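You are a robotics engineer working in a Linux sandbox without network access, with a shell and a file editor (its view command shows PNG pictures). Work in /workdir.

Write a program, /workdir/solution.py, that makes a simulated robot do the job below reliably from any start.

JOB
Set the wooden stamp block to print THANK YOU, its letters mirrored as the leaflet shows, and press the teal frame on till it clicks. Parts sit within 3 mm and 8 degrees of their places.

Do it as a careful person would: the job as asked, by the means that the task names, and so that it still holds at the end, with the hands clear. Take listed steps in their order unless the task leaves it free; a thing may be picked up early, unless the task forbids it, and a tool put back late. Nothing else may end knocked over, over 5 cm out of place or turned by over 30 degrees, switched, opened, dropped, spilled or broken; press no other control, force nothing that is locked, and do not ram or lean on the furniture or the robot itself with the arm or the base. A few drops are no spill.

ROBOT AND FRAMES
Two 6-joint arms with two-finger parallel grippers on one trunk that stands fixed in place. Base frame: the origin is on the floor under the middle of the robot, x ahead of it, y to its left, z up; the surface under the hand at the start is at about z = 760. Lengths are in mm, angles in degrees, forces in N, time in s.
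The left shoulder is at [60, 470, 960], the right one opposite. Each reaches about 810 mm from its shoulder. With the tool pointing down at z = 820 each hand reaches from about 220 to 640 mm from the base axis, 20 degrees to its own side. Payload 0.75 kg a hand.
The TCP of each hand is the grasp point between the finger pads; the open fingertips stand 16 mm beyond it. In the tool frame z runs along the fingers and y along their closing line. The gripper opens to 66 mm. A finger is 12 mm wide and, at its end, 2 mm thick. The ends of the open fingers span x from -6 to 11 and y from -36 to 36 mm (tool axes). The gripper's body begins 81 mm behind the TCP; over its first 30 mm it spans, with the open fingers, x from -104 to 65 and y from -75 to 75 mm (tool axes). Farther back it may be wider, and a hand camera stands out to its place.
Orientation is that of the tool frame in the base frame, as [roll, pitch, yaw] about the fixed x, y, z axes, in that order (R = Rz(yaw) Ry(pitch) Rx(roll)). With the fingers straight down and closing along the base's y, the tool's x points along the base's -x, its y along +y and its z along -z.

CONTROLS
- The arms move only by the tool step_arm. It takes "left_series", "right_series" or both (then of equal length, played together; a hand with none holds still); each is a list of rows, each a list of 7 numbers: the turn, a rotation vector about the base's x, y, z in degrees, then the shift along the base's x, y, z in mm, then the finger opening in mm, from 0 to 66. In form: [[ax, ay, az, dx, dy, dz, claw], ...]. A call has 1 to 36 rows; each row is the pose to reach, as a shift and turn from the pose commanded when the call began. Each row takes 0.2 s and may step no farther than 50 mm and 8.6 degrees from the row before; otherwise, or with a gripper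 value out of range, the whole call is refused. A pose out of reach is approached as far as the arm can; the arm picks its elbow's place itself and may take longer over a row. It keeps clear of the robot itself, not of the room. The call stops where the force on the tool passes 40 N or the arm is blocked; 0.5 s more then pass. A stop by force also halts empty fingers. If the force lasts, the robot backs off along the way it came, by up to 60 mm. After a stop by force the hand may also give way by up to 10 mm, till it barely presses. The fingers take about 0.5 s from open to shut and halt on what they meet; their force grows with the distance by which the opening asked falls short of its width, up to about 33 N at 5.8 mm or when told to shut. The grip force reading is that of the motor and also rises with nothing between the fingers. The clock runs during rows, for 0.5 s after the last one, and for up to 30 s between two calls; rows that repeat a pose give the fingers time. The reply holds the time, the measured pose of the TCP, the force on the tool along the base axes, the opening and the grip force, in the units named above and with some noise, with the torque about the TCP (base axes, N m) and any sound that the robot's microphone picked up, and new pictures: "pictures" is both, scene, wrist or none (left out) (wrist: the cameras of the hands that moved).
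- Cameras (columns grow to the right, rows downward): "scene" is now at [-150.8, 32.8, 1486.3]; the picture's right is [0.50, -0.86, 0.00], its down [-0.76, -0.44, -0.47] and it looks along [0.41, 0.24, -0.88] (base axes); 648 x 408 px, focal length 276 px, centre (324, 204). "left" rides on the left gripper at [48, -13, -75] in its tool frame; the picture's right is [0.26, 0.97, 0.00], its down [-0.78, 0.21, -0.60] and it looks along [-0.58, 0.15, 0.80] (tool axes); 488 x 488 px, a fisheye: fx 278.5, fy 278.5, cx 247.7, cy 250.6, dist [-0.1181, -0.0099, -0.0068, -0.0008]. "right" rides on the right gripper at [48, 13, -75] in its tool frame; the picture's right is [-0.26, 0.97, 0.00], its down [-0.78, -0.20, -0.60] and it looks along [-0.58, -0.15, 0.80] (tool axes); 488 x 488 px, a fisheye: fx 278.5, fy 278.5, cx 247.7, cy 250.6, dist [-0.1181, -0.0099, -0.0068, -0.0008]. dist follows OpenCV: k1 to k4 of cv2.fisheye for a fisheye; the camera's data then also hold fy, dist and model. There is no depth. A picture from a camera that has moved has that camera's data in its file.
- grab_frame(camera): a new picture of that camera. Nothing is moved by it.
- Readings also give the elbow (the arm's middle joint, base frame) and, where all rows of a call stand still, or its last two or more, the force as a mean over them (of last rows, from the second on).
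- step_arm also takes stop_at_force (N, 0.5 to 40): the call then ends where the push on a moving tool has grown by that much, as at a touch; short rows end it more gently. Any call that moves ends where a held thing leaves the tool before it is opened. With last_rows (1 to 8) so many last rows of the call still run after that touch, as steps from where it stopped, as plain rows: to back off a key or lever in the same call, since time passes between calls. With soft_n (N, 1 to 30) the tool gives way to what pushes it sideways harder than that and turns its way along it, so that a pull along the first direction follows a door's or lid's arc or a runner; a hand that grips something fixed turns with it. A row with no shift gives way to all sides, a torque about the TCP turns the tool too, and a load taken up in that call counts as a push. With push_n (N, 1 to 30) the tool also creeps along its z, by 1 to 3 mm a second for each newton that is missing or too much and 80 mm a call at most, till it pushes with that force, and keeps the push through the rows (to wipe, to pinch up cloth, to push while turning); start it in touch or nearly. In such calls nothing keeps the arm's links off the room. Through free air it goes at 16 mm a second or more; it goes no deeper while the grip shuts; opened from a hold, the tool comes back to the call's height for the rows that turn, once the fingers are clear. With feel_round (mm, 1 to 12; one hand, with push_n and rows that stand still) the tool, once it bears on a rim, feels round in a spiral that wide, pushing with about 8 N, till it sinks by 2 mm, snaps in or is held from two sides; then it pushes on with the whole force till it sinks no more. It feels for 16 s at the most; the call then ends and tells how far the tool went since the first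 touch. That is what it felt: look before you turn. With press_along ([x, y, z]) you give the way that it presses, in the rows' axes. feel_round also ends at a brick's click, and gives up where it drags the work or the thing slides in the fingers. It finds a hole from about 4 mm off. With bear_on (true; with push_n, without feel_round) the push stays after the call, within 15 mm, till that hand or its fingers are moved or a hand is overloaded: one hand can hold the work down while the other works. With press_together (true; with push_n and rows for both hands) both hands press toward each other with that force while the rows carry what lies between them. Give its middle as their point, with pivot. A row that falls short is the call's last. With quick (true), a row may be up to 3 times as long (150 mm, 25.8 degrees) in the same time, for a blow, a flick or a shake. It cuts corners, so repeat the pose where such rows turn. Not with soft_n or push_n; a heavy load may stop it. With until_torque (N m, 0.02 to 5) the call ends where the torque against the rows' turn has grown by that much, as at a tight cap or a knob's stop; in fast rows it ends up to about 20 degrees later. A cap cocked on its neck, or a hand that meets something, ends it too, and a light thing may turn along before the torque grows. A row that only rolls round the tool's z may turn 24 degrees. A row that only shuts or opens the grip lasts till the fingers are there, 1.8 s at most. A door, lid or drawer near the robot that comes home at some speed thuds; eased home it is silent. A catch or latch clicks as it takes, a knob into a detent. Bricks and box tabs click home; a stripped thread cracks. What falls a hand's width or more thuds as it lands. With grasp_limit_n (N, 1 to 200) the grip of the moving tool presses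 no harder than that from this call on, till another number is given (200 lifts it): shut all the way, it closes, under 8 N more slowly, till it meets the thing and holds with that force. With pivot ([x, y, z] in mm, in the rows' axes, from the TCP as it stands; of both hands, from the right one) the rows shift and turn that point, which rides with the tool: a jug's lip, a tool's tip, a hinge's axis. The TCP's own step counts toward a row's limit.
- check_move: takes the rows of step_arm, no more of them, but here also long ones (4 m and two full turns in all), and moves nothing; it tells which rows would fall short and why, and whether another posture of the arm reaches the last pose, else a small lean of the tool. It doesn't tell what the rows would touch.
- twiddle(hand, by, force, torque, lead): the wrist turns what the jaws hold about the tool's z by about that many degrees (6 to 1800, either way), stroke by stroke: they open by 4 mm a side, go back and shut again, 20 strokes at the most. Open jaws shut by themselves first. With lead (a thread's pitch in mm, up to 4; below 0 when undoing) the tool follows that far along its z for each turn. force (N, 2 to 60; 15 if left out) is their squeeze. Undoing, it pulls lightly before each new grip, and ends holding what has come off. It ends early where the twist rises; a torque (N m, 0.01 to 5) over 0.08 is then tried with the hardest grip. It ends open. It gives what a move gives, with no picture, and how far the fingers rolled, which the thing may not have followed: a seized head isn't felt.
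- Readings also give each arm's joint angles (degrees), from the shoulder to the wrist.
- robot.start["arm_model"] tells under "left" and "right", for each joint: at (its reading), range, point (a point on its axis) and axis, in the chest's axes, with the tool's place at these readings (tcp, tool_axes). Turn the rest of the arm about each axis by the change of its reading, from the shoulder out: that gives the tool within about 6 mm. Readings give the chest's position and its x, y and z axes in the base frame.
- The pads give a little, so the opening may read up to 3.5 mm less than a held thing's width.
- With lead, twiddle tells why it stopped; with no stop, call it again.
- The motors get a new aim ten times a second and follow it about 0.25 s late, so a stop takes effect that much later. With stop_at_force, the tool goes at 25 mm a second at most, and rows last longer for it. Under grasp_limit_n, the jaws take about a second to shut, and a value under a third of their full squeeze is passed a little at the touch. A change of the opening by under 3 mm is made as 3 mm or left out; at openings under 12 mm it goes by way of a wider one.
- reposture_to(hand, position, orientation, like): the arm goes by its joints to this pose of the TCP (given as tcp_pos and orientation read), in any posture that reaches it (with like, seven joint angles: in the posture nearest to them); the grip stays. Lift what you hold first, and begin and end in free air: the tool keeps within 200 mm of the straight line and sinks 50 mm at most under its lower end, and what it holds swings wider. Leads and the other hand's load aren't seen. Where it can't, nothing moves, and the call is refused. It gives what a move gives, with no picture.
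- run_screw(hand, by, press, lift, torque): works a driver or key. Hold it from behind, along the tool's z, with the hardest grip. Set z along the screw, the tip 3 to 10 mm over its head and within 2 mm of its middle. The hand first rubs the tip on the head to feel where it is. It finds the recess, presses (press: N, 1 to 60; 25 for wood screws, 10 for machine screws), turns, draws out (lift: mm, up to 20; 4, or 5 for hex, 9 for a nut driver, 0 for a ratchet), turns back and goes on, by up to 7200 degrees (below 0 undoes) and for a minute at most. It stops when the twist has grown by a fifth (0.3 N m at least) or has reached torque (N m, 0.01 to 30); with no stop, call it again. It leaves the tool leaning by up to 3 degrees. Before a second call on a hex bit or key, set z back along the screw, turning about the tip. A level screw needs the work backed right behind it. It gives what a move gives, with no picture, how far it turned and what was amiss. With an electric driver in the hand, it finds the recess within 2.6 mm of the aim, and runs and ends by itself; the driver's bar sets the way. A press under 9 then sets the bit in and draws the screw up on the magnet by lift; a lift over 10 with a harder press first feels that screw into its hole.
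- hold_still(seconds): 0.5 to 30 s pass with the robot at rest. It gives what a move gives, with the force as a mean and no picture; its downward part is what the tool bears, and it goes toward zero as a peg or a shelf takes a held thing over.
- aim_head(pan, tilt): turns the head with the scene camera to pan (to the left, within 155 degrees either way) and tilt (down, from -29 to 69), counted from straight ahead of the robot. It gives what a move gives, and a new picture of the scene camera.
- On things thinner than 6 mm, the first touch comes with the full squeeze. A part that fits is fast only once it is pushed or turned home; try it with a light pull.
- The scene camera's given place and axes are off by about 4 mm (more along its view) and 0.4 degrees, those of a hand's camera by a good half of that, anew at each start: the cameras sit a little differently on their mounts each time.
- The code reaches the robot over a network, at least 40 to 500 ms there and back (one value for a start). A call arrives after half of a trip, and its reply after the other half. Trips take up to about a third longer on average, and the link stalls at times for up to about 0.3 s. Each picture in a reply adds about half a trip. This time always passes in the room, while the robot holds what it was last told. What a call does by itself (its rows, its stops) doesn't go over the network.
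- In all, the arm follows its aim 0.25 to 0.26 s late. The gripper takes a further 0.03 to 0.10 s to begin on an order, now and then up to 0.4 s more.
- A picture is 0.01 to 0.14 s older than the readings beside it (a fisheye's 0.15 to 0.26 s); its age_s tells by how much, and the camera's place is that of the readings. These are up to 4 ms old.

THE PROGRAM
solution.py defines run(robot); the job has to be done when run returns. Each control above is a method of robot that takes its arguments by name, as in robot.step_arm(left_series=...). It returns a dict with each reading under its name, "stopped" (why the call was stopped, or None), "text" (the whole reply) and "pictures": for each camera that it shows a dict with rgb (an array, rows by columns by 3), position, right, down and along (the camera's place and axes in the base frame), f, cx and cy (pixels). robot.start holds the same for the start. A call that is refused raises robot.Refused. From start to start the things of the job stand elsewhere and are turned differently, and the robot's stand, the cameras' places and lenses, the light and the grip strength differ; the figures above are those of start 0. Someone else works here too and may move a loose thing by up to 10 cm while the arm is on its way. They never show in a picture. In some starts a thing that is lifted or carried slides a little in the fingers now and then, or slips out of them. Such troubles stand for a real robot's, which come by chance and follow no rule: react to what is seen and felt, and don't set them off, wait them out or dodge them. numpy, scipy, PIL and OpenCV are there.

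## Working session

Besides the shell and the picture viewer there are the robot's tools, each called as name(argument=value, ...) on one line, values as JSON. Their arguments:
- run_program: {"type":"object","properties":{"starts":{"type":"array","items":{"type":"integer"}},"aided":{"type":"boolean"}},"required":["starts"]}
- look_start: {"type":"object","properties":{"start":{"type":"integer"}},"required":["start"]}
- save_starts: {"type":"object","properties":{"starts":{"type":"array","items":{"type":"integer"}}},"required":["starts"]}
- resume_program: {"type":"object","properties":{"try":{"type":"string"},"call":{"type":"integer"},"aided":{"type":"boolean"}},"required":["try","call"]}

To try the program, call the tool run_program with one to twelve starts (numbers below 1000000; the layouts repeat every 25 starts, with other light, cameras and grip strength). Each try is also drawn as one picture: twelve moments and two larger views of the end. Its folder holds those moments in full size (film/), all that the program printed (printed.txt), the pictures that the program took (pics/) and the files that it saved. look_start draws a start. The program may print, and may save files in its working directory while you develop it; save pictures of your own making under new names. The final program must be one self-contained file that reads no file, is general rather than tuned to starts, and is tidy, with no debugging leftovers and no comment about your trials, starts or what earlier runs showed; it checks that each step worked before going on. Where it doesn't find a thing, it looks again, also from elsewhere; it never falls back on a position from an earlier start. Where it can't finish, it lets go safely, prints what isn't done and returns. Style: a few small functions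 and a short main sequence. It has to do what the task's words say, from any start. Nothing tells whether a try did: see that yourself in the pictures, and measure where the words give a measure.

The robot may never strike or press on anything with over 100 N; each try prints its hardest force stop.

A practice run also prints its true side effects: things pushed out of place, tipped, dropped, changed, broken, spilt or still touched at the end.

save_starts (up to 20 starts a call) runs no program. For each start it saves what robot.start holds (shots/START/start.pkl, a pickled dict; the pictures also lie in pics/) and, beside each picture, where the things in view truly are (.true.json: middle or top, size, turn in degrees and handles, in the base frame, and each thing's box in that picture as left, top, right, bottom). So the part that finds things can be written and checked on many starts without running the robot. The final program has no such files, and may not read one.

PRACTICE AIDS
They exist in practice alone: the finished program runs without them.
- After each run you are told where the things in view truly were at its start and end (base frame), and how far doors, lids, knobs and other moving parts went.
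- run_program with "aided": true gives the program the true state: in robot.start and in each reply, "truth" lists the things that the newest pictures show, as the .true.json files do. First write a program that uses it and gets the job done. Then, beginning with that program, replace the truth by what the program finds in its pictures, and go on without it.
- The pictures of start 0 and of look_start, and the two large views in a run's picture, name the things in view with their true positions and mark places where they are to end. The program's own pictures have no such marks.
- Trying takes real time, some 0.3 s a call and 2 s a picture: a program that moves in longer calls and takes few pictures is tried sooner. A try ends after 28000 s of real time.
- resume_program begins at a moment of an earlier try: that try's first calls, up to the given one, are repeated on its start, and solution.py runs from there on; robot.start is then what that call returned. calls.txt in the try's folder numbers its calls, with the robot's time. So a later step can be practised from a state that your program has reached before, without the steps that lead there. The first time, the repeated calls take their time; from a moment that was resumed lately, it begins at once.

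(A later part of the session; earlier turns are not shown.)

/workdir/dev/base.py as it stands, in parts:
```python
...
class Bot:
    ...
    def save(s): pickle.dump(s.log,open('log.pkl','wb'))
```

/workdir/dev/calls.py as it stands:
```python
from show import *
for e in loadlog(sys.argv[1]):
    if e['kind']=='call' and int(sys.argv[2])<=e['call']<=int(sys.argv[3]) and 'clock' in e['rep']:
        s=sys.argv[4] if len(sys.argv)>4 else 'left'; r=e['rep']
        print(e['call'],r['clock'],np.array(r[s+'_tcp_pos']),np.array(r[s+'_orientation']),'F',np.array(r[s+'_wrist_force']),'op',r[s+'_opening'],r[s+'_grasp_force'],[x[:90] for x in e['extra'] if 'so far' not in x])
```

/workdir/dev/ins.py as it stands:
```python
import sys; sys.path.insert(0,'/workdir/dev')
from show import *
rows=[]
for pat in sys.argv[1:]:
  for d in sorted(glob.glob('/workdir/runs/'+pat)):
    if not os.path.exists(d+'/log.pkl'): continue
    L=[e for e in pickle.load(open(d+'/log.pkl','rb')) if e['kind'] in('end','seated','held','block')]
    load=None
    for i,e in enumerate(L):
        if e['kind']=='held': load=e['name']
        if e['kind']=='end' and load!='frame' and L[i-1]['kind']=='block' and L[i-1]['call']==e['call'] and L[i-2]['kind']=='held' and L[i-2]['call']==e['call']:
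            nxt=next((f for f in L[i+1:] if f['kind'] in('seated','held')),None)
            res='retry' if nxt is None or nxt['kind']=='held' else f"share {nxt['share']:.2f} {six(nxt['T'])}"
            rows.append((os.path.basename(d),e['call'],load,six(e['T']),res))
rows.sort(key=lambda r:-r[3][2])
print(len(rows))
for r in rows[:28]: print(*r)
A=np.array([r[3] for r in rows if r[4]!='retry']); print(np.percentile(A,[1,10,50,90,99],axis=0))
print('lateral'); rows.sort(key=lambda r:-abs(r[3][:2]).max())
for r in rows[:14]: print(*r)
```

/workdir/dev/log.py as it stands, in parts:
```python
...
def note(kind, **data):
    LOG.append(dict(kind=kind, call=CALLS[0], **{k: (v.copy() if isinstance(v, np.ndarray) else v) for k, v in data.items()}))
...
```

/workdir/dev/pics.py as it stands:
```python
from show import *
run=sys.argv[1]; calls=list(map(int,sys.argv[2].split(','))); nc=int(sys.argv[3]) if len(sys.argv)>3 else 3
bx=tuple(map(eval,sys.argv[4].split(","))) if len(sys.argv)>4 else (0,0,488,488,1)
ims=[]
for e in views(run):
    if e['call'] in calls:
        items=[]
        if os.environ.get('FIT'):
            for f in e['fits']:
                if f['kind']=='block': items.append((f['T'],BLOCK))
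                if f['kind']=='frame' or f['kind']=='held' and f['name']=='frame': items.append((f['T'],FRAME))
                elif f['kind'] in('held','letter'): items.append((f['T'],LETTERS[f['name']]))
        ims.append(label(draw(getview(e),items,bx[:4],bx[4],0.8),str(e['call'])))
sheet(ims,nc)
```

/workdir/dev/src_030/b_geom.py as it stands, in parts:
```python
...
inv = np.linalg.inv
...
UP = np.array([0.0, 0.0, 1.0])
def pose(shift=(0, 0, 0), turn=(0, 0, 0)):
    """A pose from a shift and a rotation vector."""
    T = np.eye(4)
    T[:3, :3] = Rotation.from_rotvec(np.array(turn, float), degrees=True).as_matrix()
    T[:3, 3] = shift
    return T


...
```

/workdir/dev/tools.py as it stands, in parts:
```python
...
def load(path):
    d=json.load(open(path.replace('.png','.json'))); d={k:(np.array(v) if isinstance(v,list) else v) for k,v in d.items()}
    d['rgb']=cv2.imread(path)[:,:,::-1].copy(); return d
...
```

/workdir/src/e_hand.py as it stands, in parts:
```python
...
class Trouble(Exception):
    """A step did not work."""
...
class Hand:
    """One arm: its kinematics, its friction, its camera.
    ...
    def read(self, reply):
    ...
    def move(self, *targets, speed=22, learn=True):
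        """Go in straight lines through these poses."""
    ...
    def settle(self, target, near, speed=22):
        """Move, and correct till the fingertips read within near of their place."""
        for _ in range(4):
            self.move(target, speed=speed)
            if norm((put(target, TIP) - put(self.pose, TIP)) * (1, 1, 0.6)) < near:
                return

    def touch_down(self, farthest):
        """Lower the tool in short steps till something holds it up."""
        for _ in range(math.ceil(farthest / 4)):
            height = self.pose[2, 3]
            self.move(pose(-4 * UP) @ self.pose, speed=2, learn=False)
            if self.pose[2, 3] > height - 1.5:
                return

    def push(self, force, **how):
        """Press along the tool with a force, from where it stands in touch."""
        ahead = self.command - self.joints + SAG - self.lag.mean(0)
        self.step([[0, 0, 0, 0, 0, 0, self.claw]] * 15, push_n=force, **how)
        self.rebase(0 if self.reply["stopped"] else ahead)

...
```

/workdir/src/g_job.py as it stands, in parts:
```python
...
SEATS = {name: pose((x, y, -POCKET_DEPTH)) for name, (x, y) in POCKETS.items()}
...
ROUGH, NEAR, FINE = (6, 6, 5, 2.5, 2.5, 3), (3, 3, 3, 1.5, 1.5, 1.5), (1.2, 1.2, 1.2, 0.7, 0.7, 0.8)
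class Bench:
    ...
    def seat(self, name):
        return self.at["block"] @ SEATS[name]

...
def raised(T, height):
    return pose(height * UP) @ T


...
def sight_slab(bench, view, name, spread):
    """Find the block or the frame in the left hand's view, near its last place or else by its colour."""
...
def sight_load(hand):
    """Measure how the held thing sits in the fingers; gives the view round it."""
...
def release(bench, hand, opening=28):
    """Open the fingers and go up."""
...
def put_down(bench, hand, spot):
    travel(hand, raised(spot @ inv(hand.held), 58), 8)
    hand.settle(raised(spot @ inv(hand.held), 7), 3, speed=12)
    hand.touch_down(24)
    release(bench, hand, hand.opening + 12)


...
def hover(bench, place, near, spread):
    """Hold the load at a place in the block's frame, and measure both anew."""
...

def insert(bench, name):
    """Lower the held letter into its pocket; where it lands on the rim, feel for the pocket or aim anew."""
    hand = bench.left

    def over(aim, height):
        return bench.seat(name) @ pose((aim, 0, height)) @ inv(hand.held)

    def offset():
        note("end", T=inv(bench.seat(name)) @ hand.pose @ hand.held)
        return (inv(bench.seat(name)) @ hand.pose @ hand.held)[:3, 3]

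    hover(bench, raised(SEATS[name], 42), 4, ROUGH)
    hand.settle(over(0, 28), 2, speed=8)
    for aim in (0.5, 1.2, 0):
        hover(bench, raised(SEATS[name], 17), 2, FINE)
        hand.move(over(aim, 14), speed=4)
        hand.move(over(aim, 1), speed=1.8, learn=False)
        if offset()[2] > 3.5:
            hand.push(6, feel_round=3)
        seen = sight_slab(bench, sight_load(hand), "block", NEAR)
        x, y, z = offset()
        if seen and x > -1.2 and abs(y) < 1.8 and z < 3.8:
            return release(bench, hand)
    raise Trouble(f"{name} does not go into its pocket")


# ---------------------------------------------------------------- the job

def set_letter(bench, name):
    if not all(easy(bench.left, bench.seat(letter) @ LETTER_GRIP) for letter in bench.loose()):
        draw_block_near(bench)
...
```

```bash
cd /workdir && python3 dev/calls.py 031_start320 302 326 | cut -c1-220; python3 dev/show.py 031_start320 block,held,letter,follow 306 326 | cut -c1-200; python3 dev/calls.py 031_start323 388 400 | cut -c1-250; python3 dev/pics.py 031_start320 311,316,317,318,319,320,321,322,323,324,325,326 3
```

```text
303 564.5 [453.4  68.2 835.4] [-176.2  -1.2  73.5] F [-16.7  17.2   1.4] op 28.4 0.0 []
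304 569.7 [421.9  24.3 834.9] [-175.6   2.7   0.8] F [-20.3  26.6  -0.9] op 28.4 0.1 []
305 571.1 [421.8  24.3 834.6] [-175.6   2.7   0.5] F [  0.2  -0.3   3.5] op 34.3 0.0 []
307 573.2 [417.3  33.1 793.3] [-175.5   3.4  -4.8] F [ 17.9 -23.2  -4.9] op 34.3 0.1 []
308 574.6 [420.1  30.8 799.2] [-176.3   2.6  -4.9] F [ 18.3 -23.6  -4.1] op 34.3 0.0 []
309 575.7 [419.4  27.7 803.3] [-176.9   2.0  -4.9] F [ 19.5 -23.1  -4.2] op 34.3 0.0 []
310 576.7 [421.9  29.5 804.7] [-177.0   1.9  -4.6] F [ 19.8 -25.4  -4.2] op 34.3 0.1 []
312 578.4 [419.2  27.8 789.9] [-177.2   1.6  -4.0] F [  5.4  -5.6   4.7] op 34.3 0.1 []
313 579.9 [419.0  27.8 789.7] [-177.2   1.6  -4.0] F [  3.9  -4.6   5.9] op 12.8 33.4 []
314 581.9 [418.2  27.6 837.7] [-176.9   1.9  -4.0] F [ -3.1   2.8  -8.9] op 12.8 32.6 []
315 584.3 [310.5  -6.2 847.8] [-177.1   1.5  -3.9] F [ 13.3 -25.7  -2.5] op 12.8 33.0 []
316 586.3 [308.4  -6.8 797.6] [-177.6   1.4  -3.9] F [  2.7  -4.8   4.8] op 12.8 32.5 []
317 587.2 [308.3  -7.0 793.1] [-177.0   1.9  -3.9] F [-11.0  22.5   2.6] op 12.8 32.8 []
318 588.2 [308.9  -8.9 793.4] [-177.1   1.7  -4.0] F [-11.0  22.5   2.3] op 12.8 33.1 []
319 589.5 [309.6 -10.4 792.1] [-177.5   1.5  -4.0] F [  2.9  -4.7   4.4] op 12.8 32.5 []
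320 590.9 [309.5  -9.9 791.1] [-177.4   1.6  -4.2] F [  3.5  -4.2   4.0] op 24.9 0.0 []
321 592.9 [310.3 -12.4 829.8] [-178.0   1.2  -4.3] F [ -1.2   3.6  -7.4] op 24.9 0.1 []
322 598.7 [316.9 -13.4 835.8] [-177.3  -1.4  86.1] F [-10.9  19.7   0.0] op 24.9 0.0 []
323 600.2 [317.1 -14.6 835.7] [-177.3  -1.1  86.2] F [ -8.6  13.3  -0.3] op 33.9 0.0 []
325 605.1 [327.7 287.7 901.2] [-179.7   0.0  86.3] F [ 10.7  -8.9  -3.8] op 33.9 0.1 []
326 611.9 [326.7 288.7 901.1] [-179.6  -0.1  86.4] F [  8.4  -6.4  -3.5] op 33.9 0.1 []
306 letter name=O score=0.98 share=0.84 T=[424.7  28.8 763.0   1.2  -0.9  85.2]
307 left 5 miss [ -4.2   5.6 -13.7] dq [ -0.2  -3.1  11.3  -0.0 -10.4  -5.3]
308 left 3 miss [ -1.2   3.1  -7.8] dq [  0.0  -2.1   1.3   0.0  -1.8   0.1]
309 left 2 miss [ -1.7  -0.2  -3.7] dq [  0.1  -1.4   1.3   0.0  -1.3   0.2]
310 left 1 miss [  0.8   1.6  -2.3] dq [ -0.2  -0.8   0.8   0.0  -0.6  -0.1]
311 letter name=O score=0.98 share=0.83 T=[424.0  28.5 762.6   0.8  -0.5  86.2]
312 left 3 miss [ -1.1  -0.6   1.2] dq [  0.3   1.1   1.0  -0.2  -2.2   1.2]
314 left 6 miss [ -0.9  -0.1  -2.0] dq [ -0.0  -3.3  -3.2   0.0   6.5  -0.1]
315 left 8 miss [  0.6   4.1   2.8] dq [ 11.3  -9.3  16.4   0.6  -7.5  11.2]
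316 left 6 miss [ -1.5   3.3   3.6] dq [  0.2   4.9   1.2   0.1  -6.2   0.1]
317 left 1 miss [ -1.7   3.3  -1.0] dq [  0.0   1.6  -2.3  -0.0   1.2  -0.1]
318 left 1 miss [ -1.1   1.4  -0.6] dq [  0.1   0.5  -1.2  -0.2   0.4   0.0]
319 left 3 miss [  0.7  -1.6   2.7] dq [  0.0   0.4   0.1  -0.0  -0.5   0.0]
321 left 6 miss [  0.9  -2.7   4.7] dq [ -0.0  -2.8  -1.4   0.0   4.2  -0.0]
322 left 25 miss [  2.1   0.2  -3.9] dq [ -0.2   1.3  -4.4  -0.2   4.3  90.3]
325 left 20 miss [ -2.0  -3.2  11.0] dq [-26.6 -44.6  63.4  -3.8 -18.2 -25.2]
326 right 30 miss [ -1.1  -2.4  -4.9] dq [ 27.1  30.9 -48.3  -0.1  19.6 -65.3]
388 808.0 [441.4  73.5 824.0] [179.3   1.4  77.8] F [  1.7  -1.5   3.7] op 13.7 0.2 []
390 811.4 [441.9  71.3 811.4] [176.0   0.5  77.4] F [ 12.5 -12.2  -4.6] op 13.7 0.1 []
391 813.0 [441.6  72.1 810.4] [176.0   0.5  77.4] F [ 17.1 -18.8  -3.7] op 13.7 0.0 []
392 814.3 [441.4  72.9 809.0] [176.0   0.5  77.4] F [ 16.3 -18.6  -5.0] op 13.7 0.1 []
393 816.2 [441.1  73.2 809.8] [176.0   0.9  77.4] F [ 15.8 -18.4   0.1] op 3.9 33.2 []
394 820.1 [446.5  68.2 808.6] [174.4   2.0  77.2] F [-13.0  12.4  14.2] op 3.9 33.2 []
395 824.0 [448.5  66.5 808.6] [173.8   2.3  77.2] F [-13.5  12.9  18.6] op 4.2 32.9 []
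396 827.4 [452.5  63.0 808.1] [172.9   2.9  77.1] F [  4.0  -4.3   3.9] op 4.2 33.1 ['heard: snap', 'stopped in row 13 (left hand): the force on the tool passed its limit at 40 N (the reading']
397 831.4 [453.7  61.2 808.1] [172.4   3.2  77.1] F [ -9.9  10.0   7.5] op 4.2 33.2 []
398 833.3 [454.6  60.3 805.7] [172.2   3.4  77.1] F [ -3.0   2.6   5.1] op 14.3 0.2 []
399 835.6 [457.0  57.7 829.9] [172.1   3.6  77.1] F [ -1.7   1.4  -8.2] op 14.3 0.0 []
400 836.9 [458.9  56.0 836.5] [171.9   3.7  77.1] F [ -4.2   4.5  -7.0] op 14.3 0.1 []
```

View /tmp/a.png

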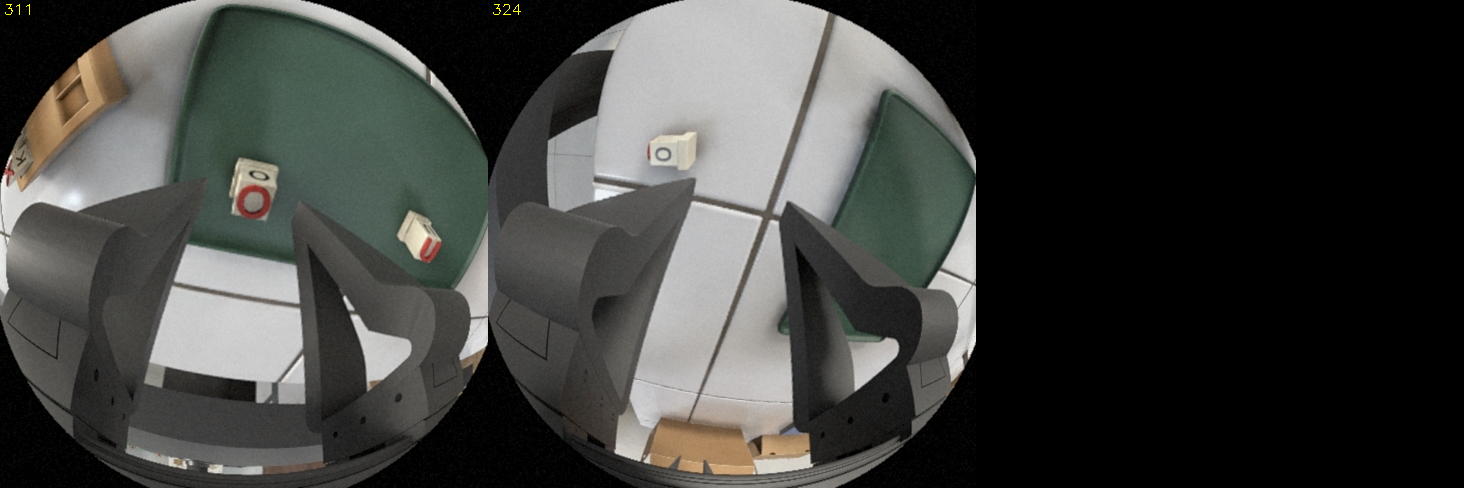

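```bash
cd /workdir && cp solution.py /tmp/dev031.py && sed -n 312,326p runs/031_start320/calls.txt | cut -c1-200; cat > solution.py <<'E'
import numpy as np
def show(r, tag):
    t = [x for x in r.get('truth') or [] if 'letter o' in str(x)]
    print(tag, r.get('left_tcp_pos'), r.get('left_opening'), r.get('left_wrist_force'), t)
def run(robot):
    show(robot.start, 'start')
    r = robot.grab_frame(camera='left'); show(r, 'held')
    r = robot.step_arm(left_series=[[0,0,0,0,0,0,24.8]]*4, pictures='wrist'); show(r, 'open')
    r = robot.step_arm(left_series=[[0,0,0,0,0,z,24.8] for z in (4,10,18,26,34,38)], pictures='wrist'); show(r, 'up')
E
```

```text
312 578.4 s step_arm
313 579.9 s step_arm
314 581.9 s step_arm
315 584.3 s step_arm
316 586.3 s step_arm
317 587.2 s step_arm
318 588.2 s step_arm
319 589.5 s step_arm
320 590.9 s step_arm
321 592.9 s step_arm
322 598.7 s step_arm
323 600.2 s step_arm
324 600.3 s grab_frame
325 605.1 s step_arm
326 611.9 s step_arm
```

resume_program(try="031_start320", call=319, aided=true)

```text
start 320: the program ran to its end; ended at 593 s after 3 calls; force stops 0; side effects: none; picture: runs/032_start320/film.png
truly, at the start (base frame, mm): wooden stamp block middle [476.0, 155.0, 772.0], turned 33.0 degrees; letter a block middle [470.0, 22.0, 776.0], turned -90.0 degrees; letter h block middle [470.0, -26.0, 776.0], turned -90.0 degrees; letter k block middle [470.0, -74.0, 776.0], turned -90.0 degrees; letter n block middle [470.0, -122.0, 776.0], turned -90.0 degrees; letter o block middle [420.0, 22.0, 776.0], turned -90.0 degrees; letter t block middle [420.0, -26.0, 776.0], turned -90.0 degrees; letter u block middle [420.0, -74.0, 776.0], turned -90.0 degrees; letter y block middle [420.0, -122.0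, 776.0], turned -90.0 degrees; teal keeper frame middle [453.0, 406.0, 772.0], turned -112.0 degrees; scalloped lunch box front wall middle [363.0, -452.0, 913.0], turned to 71.9 degrees (shut 0.0, open 90.0); green type tray middle [445.0, -50.0, 765.0], turned -90.0 degrees; scalloped lunch box left front flap middle [456.0, -479.0, 900.0], turned to 82.5 degrees (shut 0.0, open 90.0); scalloped lunch box right front flap middle [272.0, -487.0, 899.0], turned to 82.6 degrees (shut 0.0, open 90.0); scalloped lunch box middle [365.0, -503.0, 820.0], turned -178.0 degrees; scalloped lunch box left wall middle [468.0, -521.0, 845.0], turned to 69.0 degrees (shut 0.0, open 90.0)
truly, at the end (base frame, mm): wooden stamp block middle [477.0, 158.0, 772.0], turned 34.0 degrees; letter k block middle [428.0, 156.0, 790.0], turned 34.0 degrees; letter o block middle [308.0, -13.0, 772.0], turned -91.0 degrees; letter u block middle [420.0, -74.0, 776.0], turned -90.0 degrees; green type tray middle [445.0, -50.0, 765.0], turned -90.0 degrees; scalloped lunch box front wall middle [363.0, -452.0, 913.0], turned to 71.9 degrees (shut 0.0, open 90.0); scalloped lunch box right front flap middle [272.0, -487.0, 899.0], turned to 82.6 degrees (shut 0.0, open 90.0); scalloped lunch box middle [365.0, -503.0, 820.0], turned -178.0 degrees; scalloped lunch box right wall middle [265.0, -529.0, 845.0], turned to 69.4 degrees (shut 0.0, open 90.0); scalloped lunch box left wall middle [468.0, -521.0, 845.0], turned to 69.0 degrees (shut 0.0, open 90.0); rubber stamp middle [605.0, -395.0, 799.0], turned -82.0 degrees; scalloped lunch box right back flap middle [276.0, -598.0, 794.0], turned to 77.7 degrees (shut 0.0, open 90.0); scalloped lunch box back wall middle [369.0, -604.0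, 770.0], turned to 57.3 degrees (shut 0.0, open 90.0); scalloped lunch box left back flap middle [462.0, -591.0, 794.0], turned to 77.5 degrees (shut 0.0, open 90.0); ink pad middle [620.0, -515.0, 768.0], turned -86.0 degrees; order box left skirt middle [515.0, -683.0, 804.0], turned to 72.5 degrees (shut 0.0, open 90.0)
truly, parts that move: scalloped lunch box front wall turns from 0 (shut) to 90 (open) degrees: 71.9 at the start, 71.9 to 71.9 on the way, 71.9 at the end; scalloped lunch box left front flap turns from 0 (shut) to 90 (open) degrees: 82.5 at the start, 82.5 to 82.5 on the way, 82.5 at the end; scalloped lunch box right front flap turns from 0 (shut) to 90 (open) degrees: 82.6 at the start, 82.6 to 82.6 on the way, 82.6 at the end; scalloped lunch box left wall turns from 0 (shut) to 90 (open) degrees: 69 at the start, 69 to 69 on the way, 69 at the end; scalloped lunch box right wall turns from 0 (shut) to 90 (open) degrees: 69.4 at the start, 69.4 to 69.4 on the way, 69.4 at the end; scalloped lunch box right back flap turns from 0 (shut) to 90 (open) degrees: 77.7 at the start, 77.7 to 77.7 on the way, 77.7 at the end; scalloped lunch box back wall turns from 0 (shut) to 90 (open) degrees: 57.3 at the start, 57.3 to 57.3 on the way, 57.3 at the end; scalloped lunch box left back flap turns from 0 (shut) to 90 (open) degrees: 77.5 at the start, 77.5 to 77.5 on the way, 77.5 at the end
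start [309.6, -10.3, 791.9] 12.8 [2.2, -5.0, 4.2] [{'name': 'letter o block', 'centre': [309.0, -18.0, 779.0], 'size': [18.0, 18.0, 24.0], 'yaw': -91.0, 'tilt': 0, 'foot_top_z': [767.0, 791.0]}]
held None None None [{'name': 'letter o block', 'centre': [309.0, -18.0, 779.0], 'size': [18.0, 18.0, 24.0], 'yaw': -91.0, 'tilt': 0, 'foot_top_z': [767.0, 791.0]}]
open [309.3, -9.8, 791.1] 24.9 [1.9, -3.4, 4.5] [{'name': 'letter o block', 'centre': [309.0, -17.0, 772.0], 'size': [18.0, 18.0, 24.0], 'yaw': -88.0, 'tilt': 0, 'foot_top_z': [760.0, 784.0]}]
up [304.9, -1.7, 801.3] 24.9 [-1.2, 3.5, -8.6] [{'name': 'letter o block', 'centre': [308.0, -13.0, 772.0], 'size': [18.0, 18.0, 24.0], 'yaw': -91.0, 'tilt': 0, 'foot_top_z': [760.0, 784.0]}]
```

```bash
cd /workdir && cat > solution.py <<'E'
def run(robot):
    r = robot.start
    print(r.get('left_tcp_pos'), [x for x in r.get('truth') or [] if 'letter o' in str(x)])
    r = robot.grab_frame(camera='left')
    print([x for x in r.get('truth') or [] if 'letter o' in str(x)])
E
python3 - <<'E'
import sys; sys.path.insert(0,'/workdir/dev')
from show import *
# heights at release in all put_downs
for d in sorted(glob.glob('/workdir/runs/03[01]_*')):
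    L=pickle.load(open(d+'/log.pkl','rb')); out=[]
    F=[e for e in L if e['kind']=='follow']
    seq=[]
    for e in F:
        if not e['learn'] and e['n']==3: seq.append(e)
        elif seq:
            out.append(seq[0]['side'][0]+':'+','.join(f"{s['miss'][2]:.1f}" for s in seq)); seq=[]
    print(os.path.basename(d),' | '.join(out))
E
```

```text
030_start119 r:-0.0,-0.9,3.4 | r:0.6,0.2,2.8 | l:4.0 | r:0.1,1.7,0.9,4.0 | r:-0.3,2.4,4.0 | r:-2.8,1.6,3.6 | r:0.1,0.7,2.3,4.0
030_start120 r:-1.7,2.5,3.9 | r:1.5,2.4,0.6,1.3,3.8 | l:1.4,3.6 | r:1.6,0.3,2.7 | r:-0.2,1.3,3.0 | r:-2.1,0.8,3.7 | r:0.7,0.4,0.7,3.9
030_start205 r:1.7,4.0 | r:4.0 | l:1.8,1.2,4.1 | r:-0.2,3.9 | r:1.6,4.0 | r:0.4,4.1 | r:1.0,4.0
030_start306 r:0.3,1.8,3.9 | r:-0.1,3.1 | l:0.6,1.3,1.7,1.7,3.8 | r:0.7,2.6 | l:-0.0,3.8 | l:-0.2,4.0 | r:0.1,1.6,3.6 | r:-1.1,2.6 | l:-5.2,4.0 | r:0.6,0.3,3.9
030_start307 r:0.0,3.8 | r:3.2 | l:1.5,3.0 | r:1.1,1.4,2.8 | r:-0.2,1.3,4.0 | r:0.2,2.0,3.9 | l:-1.0,2.1,3.9 | r:0.2,0.5,3.8
030_start308 r:-1.2,3.9 | r:0.3,2.0,2.9 | l:-0.1,-0.4,0.9,3.3 | r:1.1,0.7,1.3,4.0 | r:0.5,0.3,4.0 | r:-0.2,1.1,3.4 | r:0.8,0.6,2.4,4.0
030_start309 r:-0.3,-0.8,3.8 | r:1.7,1.1,1.7,2.7 | r:-2.0,1.6,3.9 | r:-0.3,-0.7,3.5 | r:1.5,-0.9,2.9 | r:-2.2,-0.5,3.7 | r:-1.5,1.1,4.0
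030_start310 r:-0.5,2.0,4.0 | r:1.4,-0.0,1.9,4.1 | l:1.7,2.9 | r:0.6,0.9,0.7,4.0 | r:0.6,0.4,2.1,4.1 | r:-0.1,-0.4,3.8 | r:0.3,0.8,0.8,4.1
030_start311 r:0.6,1.9,4.0 | r:1.3,4.2 | l:3.5 | r:-0.6,3.2 | r:0.8,2.2,3.9 | r:1.3,2.8 | r:1.1,1.2,3.9
030_start312 r:0.9,1.5,4.0 | r:2.5,0.6,4.1 | l:-0.1,-1.0,2.9 | r:0.1,1.3,4.0 | r:1.4,1.5,3.9 | r:-0.4,0.6,3.9 | r:1.1,1.0,3.1
030_start313 r:1.1,1.2,1.1,2.9 | r:0.8,1.8,1.5,3.8 | l:0.3,-0.3,1.1,1.6,3.9 | r:-1.1,1.2,4.0 | r:-0.1,3.2 | r:-1.6,4.1 | r:0.8,0.9,2.9
030_start314 r:-1.7,-1.8,1.0,2.7 | r:-0.6,0.9,3.5 | r:1.7,1.0,2.8 | r:1.0,0.5,1.3,4.0 | r:0.1,1.5,2.7 | r:0.9,0.8,4.4 | r:-0.5,-0.2,4.2 | r:0.5,1.1,2.9
031_start306 r:-1.2,2.1,3.9 | r:0.2,0.6,4.0 | l:2.2,0.8,1.9,1.7,2.5,2.4 | r:-0.2,2.3,2.5,4.0 | r:0.7,1.0,2.7 | r:-2.4,3.8 | l:0.3,0.7,4.2 | r:1.1,1.2,3.1
031_start315 r:-0.6,1.0,2.1,2.7 | r:2.0,1.5,1.0,3.2 | l:3.6 | r:-0.2,0.7,1.0,3.0 | r:-0.6,0.7,0.6,4.0 | r:-1.6,1.0,1.6,4.0 | r:0.8,1.3,0.2,3.9
031_start316 r:0.9,0.8,1.1,1.8,3.1 | r:1.6,0.7,0.9,1.3,2.0,3.9 | l:2.5,3.9 | r:0.3,0.7,0.2,3.7 | r:-0.5,2.7 | r:-1.2,-0.1,2.9 | r:1.0,1.7,1.5,2.7 | l:2.0,3.9
031_start317 r:-1.1,1.6,4.0 | r:0.4,1.7,2.3,3.9 | r:1.7,1.5,1.8,1.1,3.7 | r:-1.9,2.9 | r:0.0,0.4,3.8 | r:-0.6,0.9,4.0 | r:-0.1,1.8,1.6,4.0 | r:-1.9,2.9
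031_start318 r:1.1,3.9 | r:0.1,1.4,3.8 | l:0.9,1.7,1.2,2.8 | r:1.0,2.3,4.0 | r:1.3,4.0 | r:-0.6,3.8 | r:1.2,0.5,4.0
031_start319 r:-2.1,1.0,4.0 | r:-1.2,3.6 | l:2.2,1.4,1.7,2.1,3.6 | r:0.7,1.9,2.0,3.4 | r:0.7,1.5,2.4,2.8 | r:0.5,1.1,3.7 | r:-0.9,3.9
031_start320 r:3.0 | r:1.5,1.2,2.2,4.0 | l:-1.4,1.0,4.0 | r:1.4,0.7,0.6,3.9 | r:1.2,0.6,2.5,1.5,3.0 | r:1.4,1.0,1.7,4.0 | l:2.7
031_start321 r:-0.2,0.3,3.9 | r:1.4,-0.3,2.4,4.0 | r:-1.0,0.9,3.9 | r:0.4,-0.1,3.7 | r:-2.5,2.1,3.9 | r:-2.4,2.2,3.8 | r:0.9,0.0,3.7 | r:0.2,1.8,3.9
031_start322 r:-0.3,0.3,1.7,4.0 | r:0.1,2.4,1.2,3.4 | l:-6.1,3.8 | r:0.1,1.0,0.1,2.7 | r:0.7,0.4,2.5,4.0 | r:1.0,1.2,0.3,1.8,4.0 | r:-0.2,1.1,1.3,3.9 | r:-0.5,2.7
031_start323 r:-1.9,2.5,4.0 | r:-0.3,0.8,3.7 | r:2.1,0.7,2.5,4.0 | r:-2.4,3.5 | r:0.9,1.2,3.9 | r:-1.0,2.3,4.0 | r:1.6,0.8,2.3,4.0 | r:-1.3,4.0
031_start324 r:1.1,3.7 | r:1.2,1.5,3.1 | l:0.5,0.7,2.8 | r:-0.5,1.7,2.3,3.9 | r:0.5,1.9,2.8 | r:0.9,0.5,1.5,4.0 | r:-0.1,1.1,3.2
031_start325 r:3.1 | r:1.2,1.2,1.6,3.3 | l:0.9,1.9,1.8,1.1,3.8 | r:-1.6,1.2,3.9 | r:0.2,0.8,4.1 | r:-0.6,0.5,3.0 | r:0.4,1.0,4.0
```

resume_program(try="031_start320", call=321, aided=true)

```text
start 320: the program ran to its end; ended at 593 s after 1 calls; force stops 0; side effects: none; picture: runs/033_start320/film.png
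truly, at the start (base frame, mm): wooden stamp block middle [476.0, 155.0, 772.0], turned 33.0 degrees; letter a block middle [470.0, 22.0, 776.0], turned -90.0 degrees; letter h block middle [470.0, -26.0, 776.0], turned -90.0 degrees; letter k block middle [470.0, -74.0, 776.0], turned -90.0 degrees; letter n block middle [470.0, -122.0, 776.0], turned -90.0 degrees; letter o block middle [420.0, 22.0, 776.0], turned -90.0 degrees; letter t block middle [420.0, -26.0, 776.0], turned -90.0 degrees; letter u block middle [420.0, -74.0, 776.0], turned -90.0 degrees; letter y block middle [420.0, -122.0, 776.0], turned -90.0 degrees; teal keeper frame middle [453.0, 406.0, 772.0], turned -112.0 degrees; scalloped lunch box front wall middle [363.0, -452.0, 913.0], turned to 71.9 degrees (shut 0.0, open 90.0); green type tray middle [445.0, -50.0, 765.0], turned -90.0 degrees; scalloped lunch box left front flap middle [456.0, -479.0, 900.0], turned to 82.5 degrees (shut 0.0, open 90.0); scalloped lunch box right front flap middle [272.0, -487.0, 899.0], turned to 82.6 degrees (shut 0.0, open 90.0); scalloped lunch box middle [365.0, -503.0, 820.0], turned -178.0 degrees; scalloped lunch box left wall middle [468.0, -521.0, 845.0], turned to 69.0 degrees (shut 0.0, open 90.0)
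truly, at the end (base frame, mm): wooden stamp block middle [477.0, 158.0, 772.0], turned 34.0 degrees; letter k block middle [428.0, 156.0, 790.0], turned 34.0 degrees; letter n block middle [445.0, 167.0, 790.0], turned 35.0 degrees; letter o block middle [273.0, -23.0, 768.0], turned -80.0 degrees; letter u block middle [420.0, -74.0, 776.0], turned -90.0 degrees; teal keeper frame middle [453.0, 406.0, 772.0], turned -112.0 degrees; green type tray middle [445.0, -50.0, 765.0], turned -90.0 degrees; scalloped lunch box front wall middle [363.0, -452.0, 913.0], turned to 71.9 degrees (shut 0.0, open 90.0); scalloped lunch box right front flap middle [272.0, -487.0, 899.0], turned to 82.6 degrees (shut 0.0, open 90.0); scalloped lunch box middle [365.0, -503.0, 820.0], turned -178.0 degrees; scalloped lunch box right wall middle [265.0, -529.0, 845.0], turned to 69.4 degrees (shut 0.0, open 90.0); scalloped lunch box left wall middle [468.0, -521.0, 845.0], turned to 69.0 degrees (shut 0.0, open 90.0); rubber stamp middle [605.0, -395.0, 799.0], turned -82.0 degrees; scalloped lunch box right back flap middle [276.0, -598.0, 794.0], turned to 77.7 degrees (shut 0.0, open 90.0); scalloped lunch box back wall middle [369.0, -604.0, 770.0], turned to 57.3 degrees (shut 0.0, open 90.0); scalloped lunch box left back flap middle [462.0, -591.0, 794.0], turned to 77.5 degrees (shut 0.0, open 90.0)
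truly, parts that move: scalloped lunch box front wall turns from 0 (shut) to 90 (open) degrees: 71.9 at the start, 71.9 to 71.9 on the way, 71.9 at the end; scalloped lunch box left front flap turns from 0 (shut) to 90 (open) degrees: 82.5 at the start, 82.5 to 82.5 on the way, 82.5 at the end; scalloped lunch box right front flap turns from 0 (shut) to 90 (open) degrees: 82.6 at the start, 82.6 to 82.6 on the way, 82.6 at the end; scalloped lunch box left wall turns from 0 (shut) to 90 (open) degrees: 69 at the start, 69 to 69 on the way, 69 at the end; scalloped lunch box right wall turns from 0 (shut) to 90 (open) degrees: 69.4 at the start, 69.4 to 69.4 on the way, 69.4 at the end; scalloped lunch box right back flap turns from 0 (shut) to 90 (open) degrees: 77.7 at the start, 77.7 to 77.7 on the way, 77.7 at the end; scalloped lunch box back wall turns from 0 (shut) to 90 (open) degrees: 57.3 at the start, 57.3 to 57.3 on the way, 57.3 at the end; scalloped lunch box left back flap turns from 0 (shut) to 90 (open) degrees: 77.5 at the start, 77.5 to 77.5 on the way, 77.5 at the end
[310.2, -12.4, 829.7] [{'name': 'letter o block', 'centre': [273.0, -23.0, 768.0], 'size': [18.0, 18.0, 24.0], 'yaw': -80.0, 'tilt': 94, 'foot_top_z': [759.0, 778.0]}]
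[{'name': 'letter o block', 'centre': [273.0, -23.0, 768.0], 'size': [18.0, 18.0, 24.0], 'yaw': -80.0, 'tilt': 94, 'foot_top_z': [759.0, 778.0]}]
```

resume_program(try="031_start320", call=320, aided=true)

```text
start 320: the program ran to its end; ended at 591 s after 1 calls; force stops 0; side effects: none; picture: runs/034_start320/film.png
truly, at the start (base frame, mm): wooden stamp block middle [476.0, 155.0, 772.0], turned 33.0 degrees; letter a block middle [470.0, 22.0, 776.0], turned -90.0 degrees; letter h block middle [470.0, -26.0, 776.0], turned -90.0 degrees; letter k block middle [470.0, -74.0, 776.0], turned -90.0 degrees; letter n block middle [470.0, -122.0, 776.0], turned -90.0 degrees; letter o block middle [420.0, 22.0, 776.0], turned -90.0 degrees; letter t block middle [420.0, -26.0, 776.0], turned -90.0 degrees; letter u block middle [420.0, -74.0, 776.0], turned -90.0 degrees; letter y block middle [420.0, -122.0, 776.0], turned -90.0 degrees; teal keeper frame middle [453.0, 406.0, 772.0], turned -112.0 degrees; scalloped lunch box front wall middle [363.0, -452.0, 913.0], turned to 71.9 degrees (shut 0.0, open 90.0); green type tray middle [445.0, -50.0, 765.0], turned -90.0 degrees; scalloped lunch box left front flap middle [456.0, -479.0, 900.0], turned to 82.5 degrees (shut 0.0, open 90.0); scalloped lunch box right front flap middle [272.0, -487.0, 899.0], turned to 82.6 degrees (shut 0.0, open 90.0); scalloped lunch box middle [365.0, -503.0, 820.0], turned -178.0 degrees; scalloped lunch box left wall middle [468.0, -521.0, 845.0], turned to 69.0 degrees (shut 0.0, open 90.0)
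truly, at the end (base frame, mm): wooden stamp block middle [477.0, 158.0, 772.0], turned 34.0 degrees; letter o block middle [273.0, -23.0, 768.0], turned -80.0 degrees; letter u block middle [420.0, -74.0, 776.0], turned -90.0 degrees; green type tray middle [445.0, -50.0, 765.0], turned -90.0 degrees; scalloped lunch box front wall middle [363.0, -452.0, 913.0], turned to 71.9 degrees (shut 0.0, open 90.0); scalloped lunch box right front flap middle [272.0, -487.0, 899.0], turned to 82.6 degrees (shut 0.0, open 90.0); scalloped lunch box middle [365.0, -503.0, 820.0], turned -178.0 degrees; scalloped lunch box right wall middle [265.0, -529.0, 845.0], turned to 69.4 degrees (shut 0.0, open 90.0); scalloped lunch box left wall middle [468.0, -521.0, 845.0], turned to 69.0 degrees (shut 0.0, open 90.0); rubber stamp middle [605.0, -395.0, 799.0], turned -82.0 degrees; scalloped lunch box right back flap middle [276.0, -598.0, 794.0], turned to 77.7 degrees (shut 0.0, open 90.0); scalloped lunch box back wall middle [369.0, -604.0, 770.0], turned to 57.3 degrees (shut 0.0, open 90.0); scalloped lunch box left back flap middle [462.0, -591.0, 794.0], turned to 77.5 degrees (shut 0.0, open 90.0); ink pad middle [620.0, -515.0, 768.0], turned -86.0 degrees; order box left skirt middle [515.0, -683.0, 804.0], turned to 72.5 degrees (shut 0.0, open 90.0); order box back wall middle [605.0, -624.0, 795.0], turned to 90.7 degrees (shut 0.0, open 90.0)
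truly, parts that move: scalloped lunch box front wall turns from 0 (shut) to 90 (open) degrees: 71.9 at the start, 71.9 to 71.9 on the way, 71.9 at the end; scalloped lunch box left front flap turns from 0 (shut) to 90 (open) degrees: 82.5 at the start, 82.5 to 82.5 on the way, 82.5 at the end; scalloped lunch box right front flap turns from 0 (shut) to 90 (open) degrees: 82.6 at the start, 82.6 to 82.6 on the way, 82.6 at the end; scalloped lunch box left wall turns from 0 (shut) to 90 (open) degrees: 69 at the start, 69 to 69 on the way, 69 at the end; scalloped lunch box right wall turns from 0 (shut) to 90 (open) degrees: 69.4 at the start, 69.4 to 69.4 on the way, 69.4 at the end; scalloped lunch box right back flap turns from 0 (shut) to 90 (open) degrees: 77.7 at the start, 77.7 to 77.7 on the way, 77.7 at the end; scalloped lunch box back wall turns from 0 (shut) to 90 (open) degrees: 57.3 at the start, 57.3 to 57.3 on the way, 57.3 at the end; scalloped lunch box left back flap turns from 0 (shut) to 90 (open) degrees: 77.5 at the start, 77.5 to 77.5 on the way, 77.5 at the end
[309.3, -9.9, 791.0] [{'name': 'letter o block', 'centre': [273.0, -23.0, 768.0], 'size': [18.0, 18.0, 24.0], 'yaw': -80.0, 'tilt': 94, 'foot_top_z': [759.0, 778.0]}]
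[{'name': 'letter o block', 'centre': [273.0, -23.0, 768.0], 'size': [18.0, 18.0, 24.0], 'yaw': -80.0, 'tilt': 94, 'foot_top_z': [759.0, 778.0]}]
```

```bash
cd /workdir && python3 dev/show.py 031_start316 held,end,seated,trouble,extra 320 385 | cut -c1-170 | head -50; python3 dev/ins.py '031_*' | cut -c1-150 | sed -n '1,14p;30,36p'
```

```text
327 held name=U share=0.59 T=[403.8 112.8 824.6   0.2   1.6   7.7] held=[ -3.9   0.1 -30.5   0.2   1.4  -0.1]
331 held name=U share=0.6 T=[400.1 115.1 796.4   0.9  -0.8   8.9] held=[ -4.4   0.3 -30.6   0.8   0.7   0.3]
333 end T=[ -0.2   1.2  -0.5   0.1   0.4   0.2]
334 held name=U share=0.58 T=[397.0 114.2 783.4  -1.0   4.8   8.1] held=[ -8.2  -0.6 -26.7   0.0   5.2   0.0]
334 end T=[ -3.8  -0.4   2.9  -0.9   4.9   0.1]
337 held name=U share=0.6 T=[404.2 115.2 799.4  -0.0  -6.0   8.4] held=[ -5.3  -0.4 -27.6  -0.1  -0.6   0.4]
339 end T=[  3.1  -1.2   8.4  -0.3  -0.2   0.2]
340 ['the left tool went since the first touch: [-1.5, 1.5, -6.0]', 'stopped in row 15 (left hand): it sank and bears again, or is held from two sides; the commanded pose
341 held name=U share=0.63 T=[399.4 116.5 783.2   0.1   6.7   7.5] held=[ -8.6   0.0 -26.9   1.1   6.4  -0.4]
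341 end T=[ -3.8  -0.4   2.7   0.5   7.0   0.6]
344 held name=U share=0.65 T=[408.0 116.0 798.0  -1.6  -7.8   7.5] held=[ -5.2  -0.5 -27.5  -0.5  -0.7   0.3]
346 end T=[  2.5  -2.2   8.7  -0.6  -0.5  -0.0]
347 ['the left tool went since the first touch: [-7.6, 2.9, -5.9]', 'stopped in row 15 (left hand): it sank and bears again, or is held from two sides; the commanded pose
348 held name=U share=0.61 T=[397.2 116.9 784.3   0.0   6.5   7.2] held=[ -8.8  -0.6 -25.9   0.1   5.9  -1.0]
348 end T=[ -4.0  -0.9   3.5   0.1   6.5   0.6]
348 trouble text=U does not go into its pocket
365 held name=U share=0.59 T=[400.8 116.0 827.5  -1.7  -0.3   6.8] held=[ -4.3  -0.4 -28.2  -0.8   0.1   0.3]
368 held name=U share=0.61 T=[401.3 117.7 798.6   1.0   0.5   6.9] held=[ -4.4   0.1 -28.2   0.3   0.3   0.4]
370 end T=[  1.1   0.1   2.2  -0.5   0.0  -0.1]
371 held name=U share=0.52 T=[402.5 118.4 781.6   0.5   0.6   3.8] held=[ -4.4   0.7 -28.8   1.3   0.9  -2.7]
371 end T=[  0.3   0.5   1.3   0.5   0.7  -3.3]
374 seated name=U T=[ -0.1  -0.1  -0.0   0.0  -0.2  -0.6] share=0.8
377 seated name=T T=[  0.1  -0.2  -0.1   0.1   0.1  -0.0] share=0.75
377 seated name=H T=[ -0.1  -0.2  -0.0  -0.0  -0.3   0.1] share=0.79
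377 seated name=A T=[ -0.0  -0.1  -0.0   0.1  -0.1  -0.2] share=0.73
377 seated name=N T=[ -0.2  -0.2  -0.1  -0.0  -0.1   0.2] share=0.71
377 seated name=K T=[ -0.3  -0.0   0.1  -0.1  -0.1   0.0] share=0.72
377 seated name=Y T=[  0.1  -0.1   0.0   0.1   0.0   0.1] share=0.78
377 seated name=O T=[  0.1  -0.1  -0.0   0.0   0.2  -0.0] share=0.81
377 seated name=U T=[ -0.1  -0.0   0.0  -0.0  -0.1   0.1] share=0.8
383 trouble text=frame was not where it had been
97
031_start317 128 A [ -0.6   0.4   3.6   1.3   0.9   0.2] share 0.81 [  0.3   0.1   0.1  -0.0   0.0  -0.5]
031_start316 348 U [ -4.0  -0.9   3.5   0.1   6.5   0.6] retry
031_start316 272 Y [  0.2  -0.9   3.5  -1.6  -0.9  -0.9] share 0.73 [  0.1  -0.2  -0.1   0.1   0.1   0.3]
031_start315 191 N [  0.2   0.0   3.4   0.0  -0.7   0.2] share 0.78 [  0.1  -0.3  -0.1   0.1   0.1   0.9]
031_start319 194 N [ -0.0  -0.9   3.3   0.2  -0.8  -0.3] share 0.78 [ -0.0  -0.3  -0.1   0.0   0.0   0.9]
031_start322 225 N [ -0.1   0.4   3.2   1.2  -0.4  -0.5] share 0.78 [ -0.0  -0.3  -0.1   0.1  -0.0   0.1]
031_start315 58 T [  1.5   0.0   3.2   0.2  -0.7   0.2] share 0.85 [  0.3  -0.1   0.0  -0.0   0.3   0.4]
031_start324 93 H [  1.5  -0.1   3.0   0.6  -0.7  -0.4] share 0.81 [  0.3   0.2   0.1  -0.3  -0.1   0.1]
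031_start316 98 H [  0.2  -0.5   2.9  -0.4  -1.5   0.4] share 0.81 [ -0.1  -0.1  -0.1  -0.1  -0.1  -0.1]
031_start317 168 N [  0.8  -0.4   2.9   0.6  -0.7   0.3] share 0.81 [  0.1   0.1  -0.1  -0.2   0.1   0.0]
031_start320 255 K [  0.8  -0.4   2.9  -0.2  -1.0  -0.4] share 0.82 [ -0.0  -0.1  -0.0  -0.0  -0.3   0.1]
031_start321 185 N [  0.7   0.6   2.9   0.7  -1.1   0.1] share 0.76 [ -0.0  -0.3  -0.2   0.1   0.2   0.3]
031_start316 334 U [ -3.8  -0.4   2.9  -0.9   4.9   0.1] retry
[[ -0.6  -0.9  -2.6  -1.8  -6.1  -3.0]
 [  0.1  -0.5  -0.5  -0.6  -4.9  -0.6]
 [  1.1   0.2   1.1   0.4  -1.2   0.2]
 [  2.2   0.7   2.9   1.3   0.0   0.6]
 [  3.0   0.9   3.5   1.9   1.5   1.0]]
lateral
031_start316 348 U [ -4.0  -0.9   3.5   0.1   6.5   0.6] retry
```

```bash
cd /workdir && FIT=1 python3 dev/pics.py 031_start316 331,334,341,371 4 190,130,310,260,3 && cp /tmp/a.png /tmp/b.png && python3 dev/pics.py 031_start316 331,334,341,371 4 190,130,310,260,3 && python3 -c "
from PIL import Image
a,b=Image.open('/tmp/a.png'),Image.open('/tmp/b.png'); c=Image.new('RGB',(a.width,a.height*2)); c.paste(a,(0,0)); c.paste(b,(0,a.height)); c.save('/tmp/a.png')"
```

```text
(no output)
```

View /tmp/a.png

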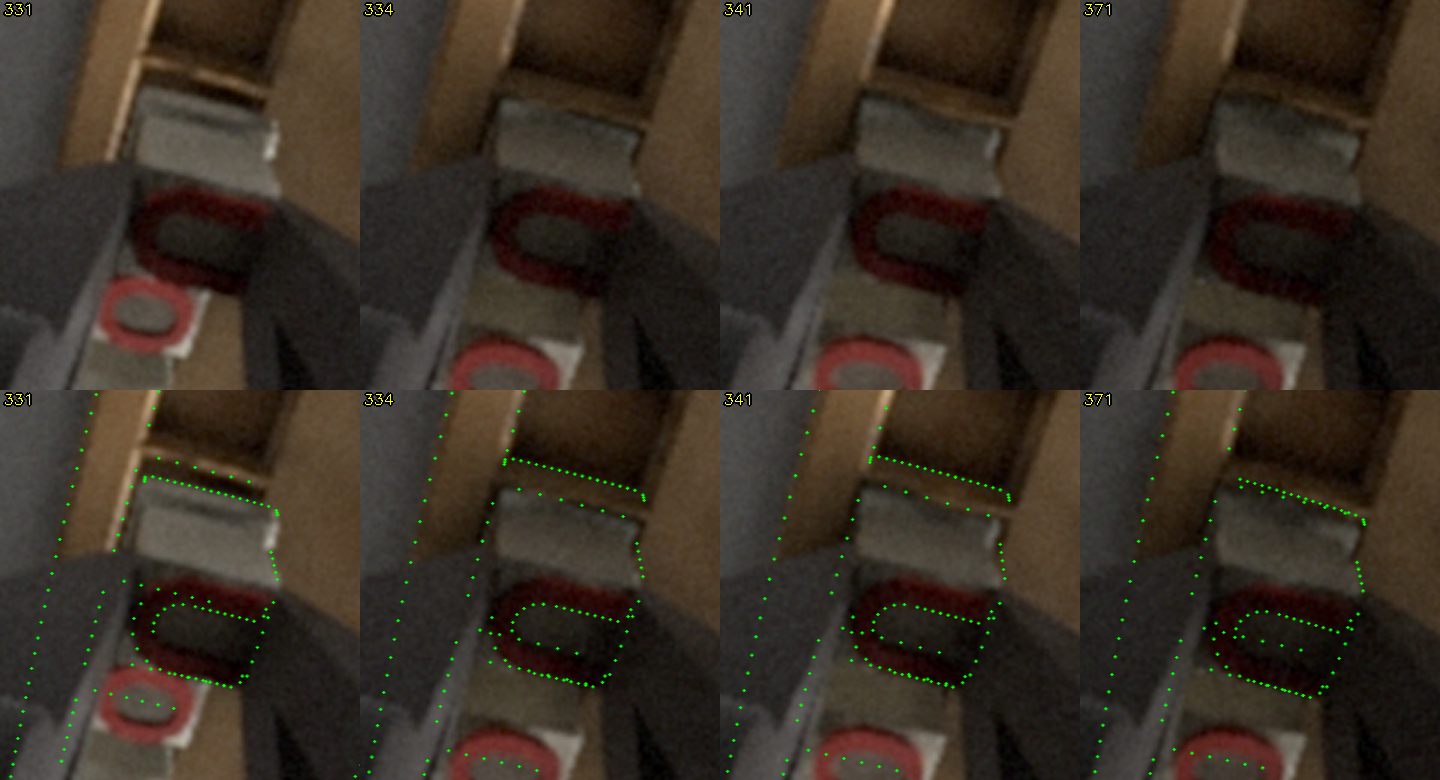

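```bash
cd /workdir && python3 - <<'E'
p='src/g_job.py'; s=open(p).read()
old=s[s.index("def insert(bench, name):"):s.index("# ---------------------------------------------------------------- the job")]
new='''def insert(bench, name):
    """Lower the held letter into its pocket; where it may have landed on the rim, feel for the pocket."""
    hand = bench.left

    def over(height):
        return bench.seat(name) @ pose(height * UP) @ inv(hand.held)

    def offset():
        return (inv(bench.seat(name)) @ hand.pose @ hand.held)[:3, 3]

    def seen_sunk():
        seen = sight_slab(bench, sight_load(hand), "block", NEAR)
        note("end", T=inv(bench.seat(name)) @ hand.pose @ hand.held)
        return seen and offset()[2] < 3.8 and abs(offset()[1]) < 1.8

    hover(bench, raised(SEATS[name], 42), 4, ROUGH)
    hand.settle(over(28), 2, speed=8)
    for _ in range(3):
        hover(bench, raised(SEATS[name], 17), 2, FINE)
        hand.move(over(14), speed=4)
        hand.move(over(1), speed=1.8, learn=False)
        if offset()[2] < 3.5 and seen_sunk() and offset()[0] > -1.2:
            return release(bench, hand)
        hand.push(6, feel_round=3)
        if seen_sunk():
            return release(bench, hand)
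    raise Trouble(f"{name} does not go into its pocket")


'''
s=s.replace(old,new)
s=s.replace("hand.touch_down(24)","hand.touch_down(30)")
open(p,'w').write(s)
p='src/e_hand.py'; s=open(p).read()
old=s[s.index("    def touch_down("):s.index("    def push(")]
new='''    def touch_down(self, farthest):
        """Lower the tool till it stays farther behind than friction would keep it, then ease off."""
        start = self.pose
        for depth in range(3, farthest + 1, 3):
            height, target = self.pose[2, 3], pose(-depth * UP) @ start
            self.move(target, speed=3, learn=False)
            if self.pose[2, 3] > max(height - 1.2, target[2, 3] + 5):
                break
        self.move(pose(-2 * UP) @ self.pose, learn=False)

'''
s=s.replace(old,new)
open(p,'w').write(s)
E
cat > dev/x6.py <<'E'
_td = Hand.touch_down
def tr(hand, name):
    t = [x for x in hand.reply.get('truth') or [] if x['name'] == f'letter {name.lower()} block']
    return (t[0]['centre'], t[0]['tilt']) if t else None
def touch_down(self, farthest):
    c = CALLS[0]; _td(self, farthest); note('td', name=self.load, n=CALLS[0]-c, truth=tr(self, self.load), side=self.side)
Hand.touch_down = touch_down
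E
dev/build.sh dev/x6.py; sed -i 's/if offset()\[2\] < 3.5 and seen_sunk() and offset()\[0\] > -1.2:/if offset()[2] < 3.5 and seen_sunk() and offset()[0] > -1.2 and name in "THY":/' solution.py; grep -n '"THY"' solution.py
```

```text
942:        if offset()[2] < 3.5 and seen_sunk() and offset()[0] > -1.2 and name in "THY":
```

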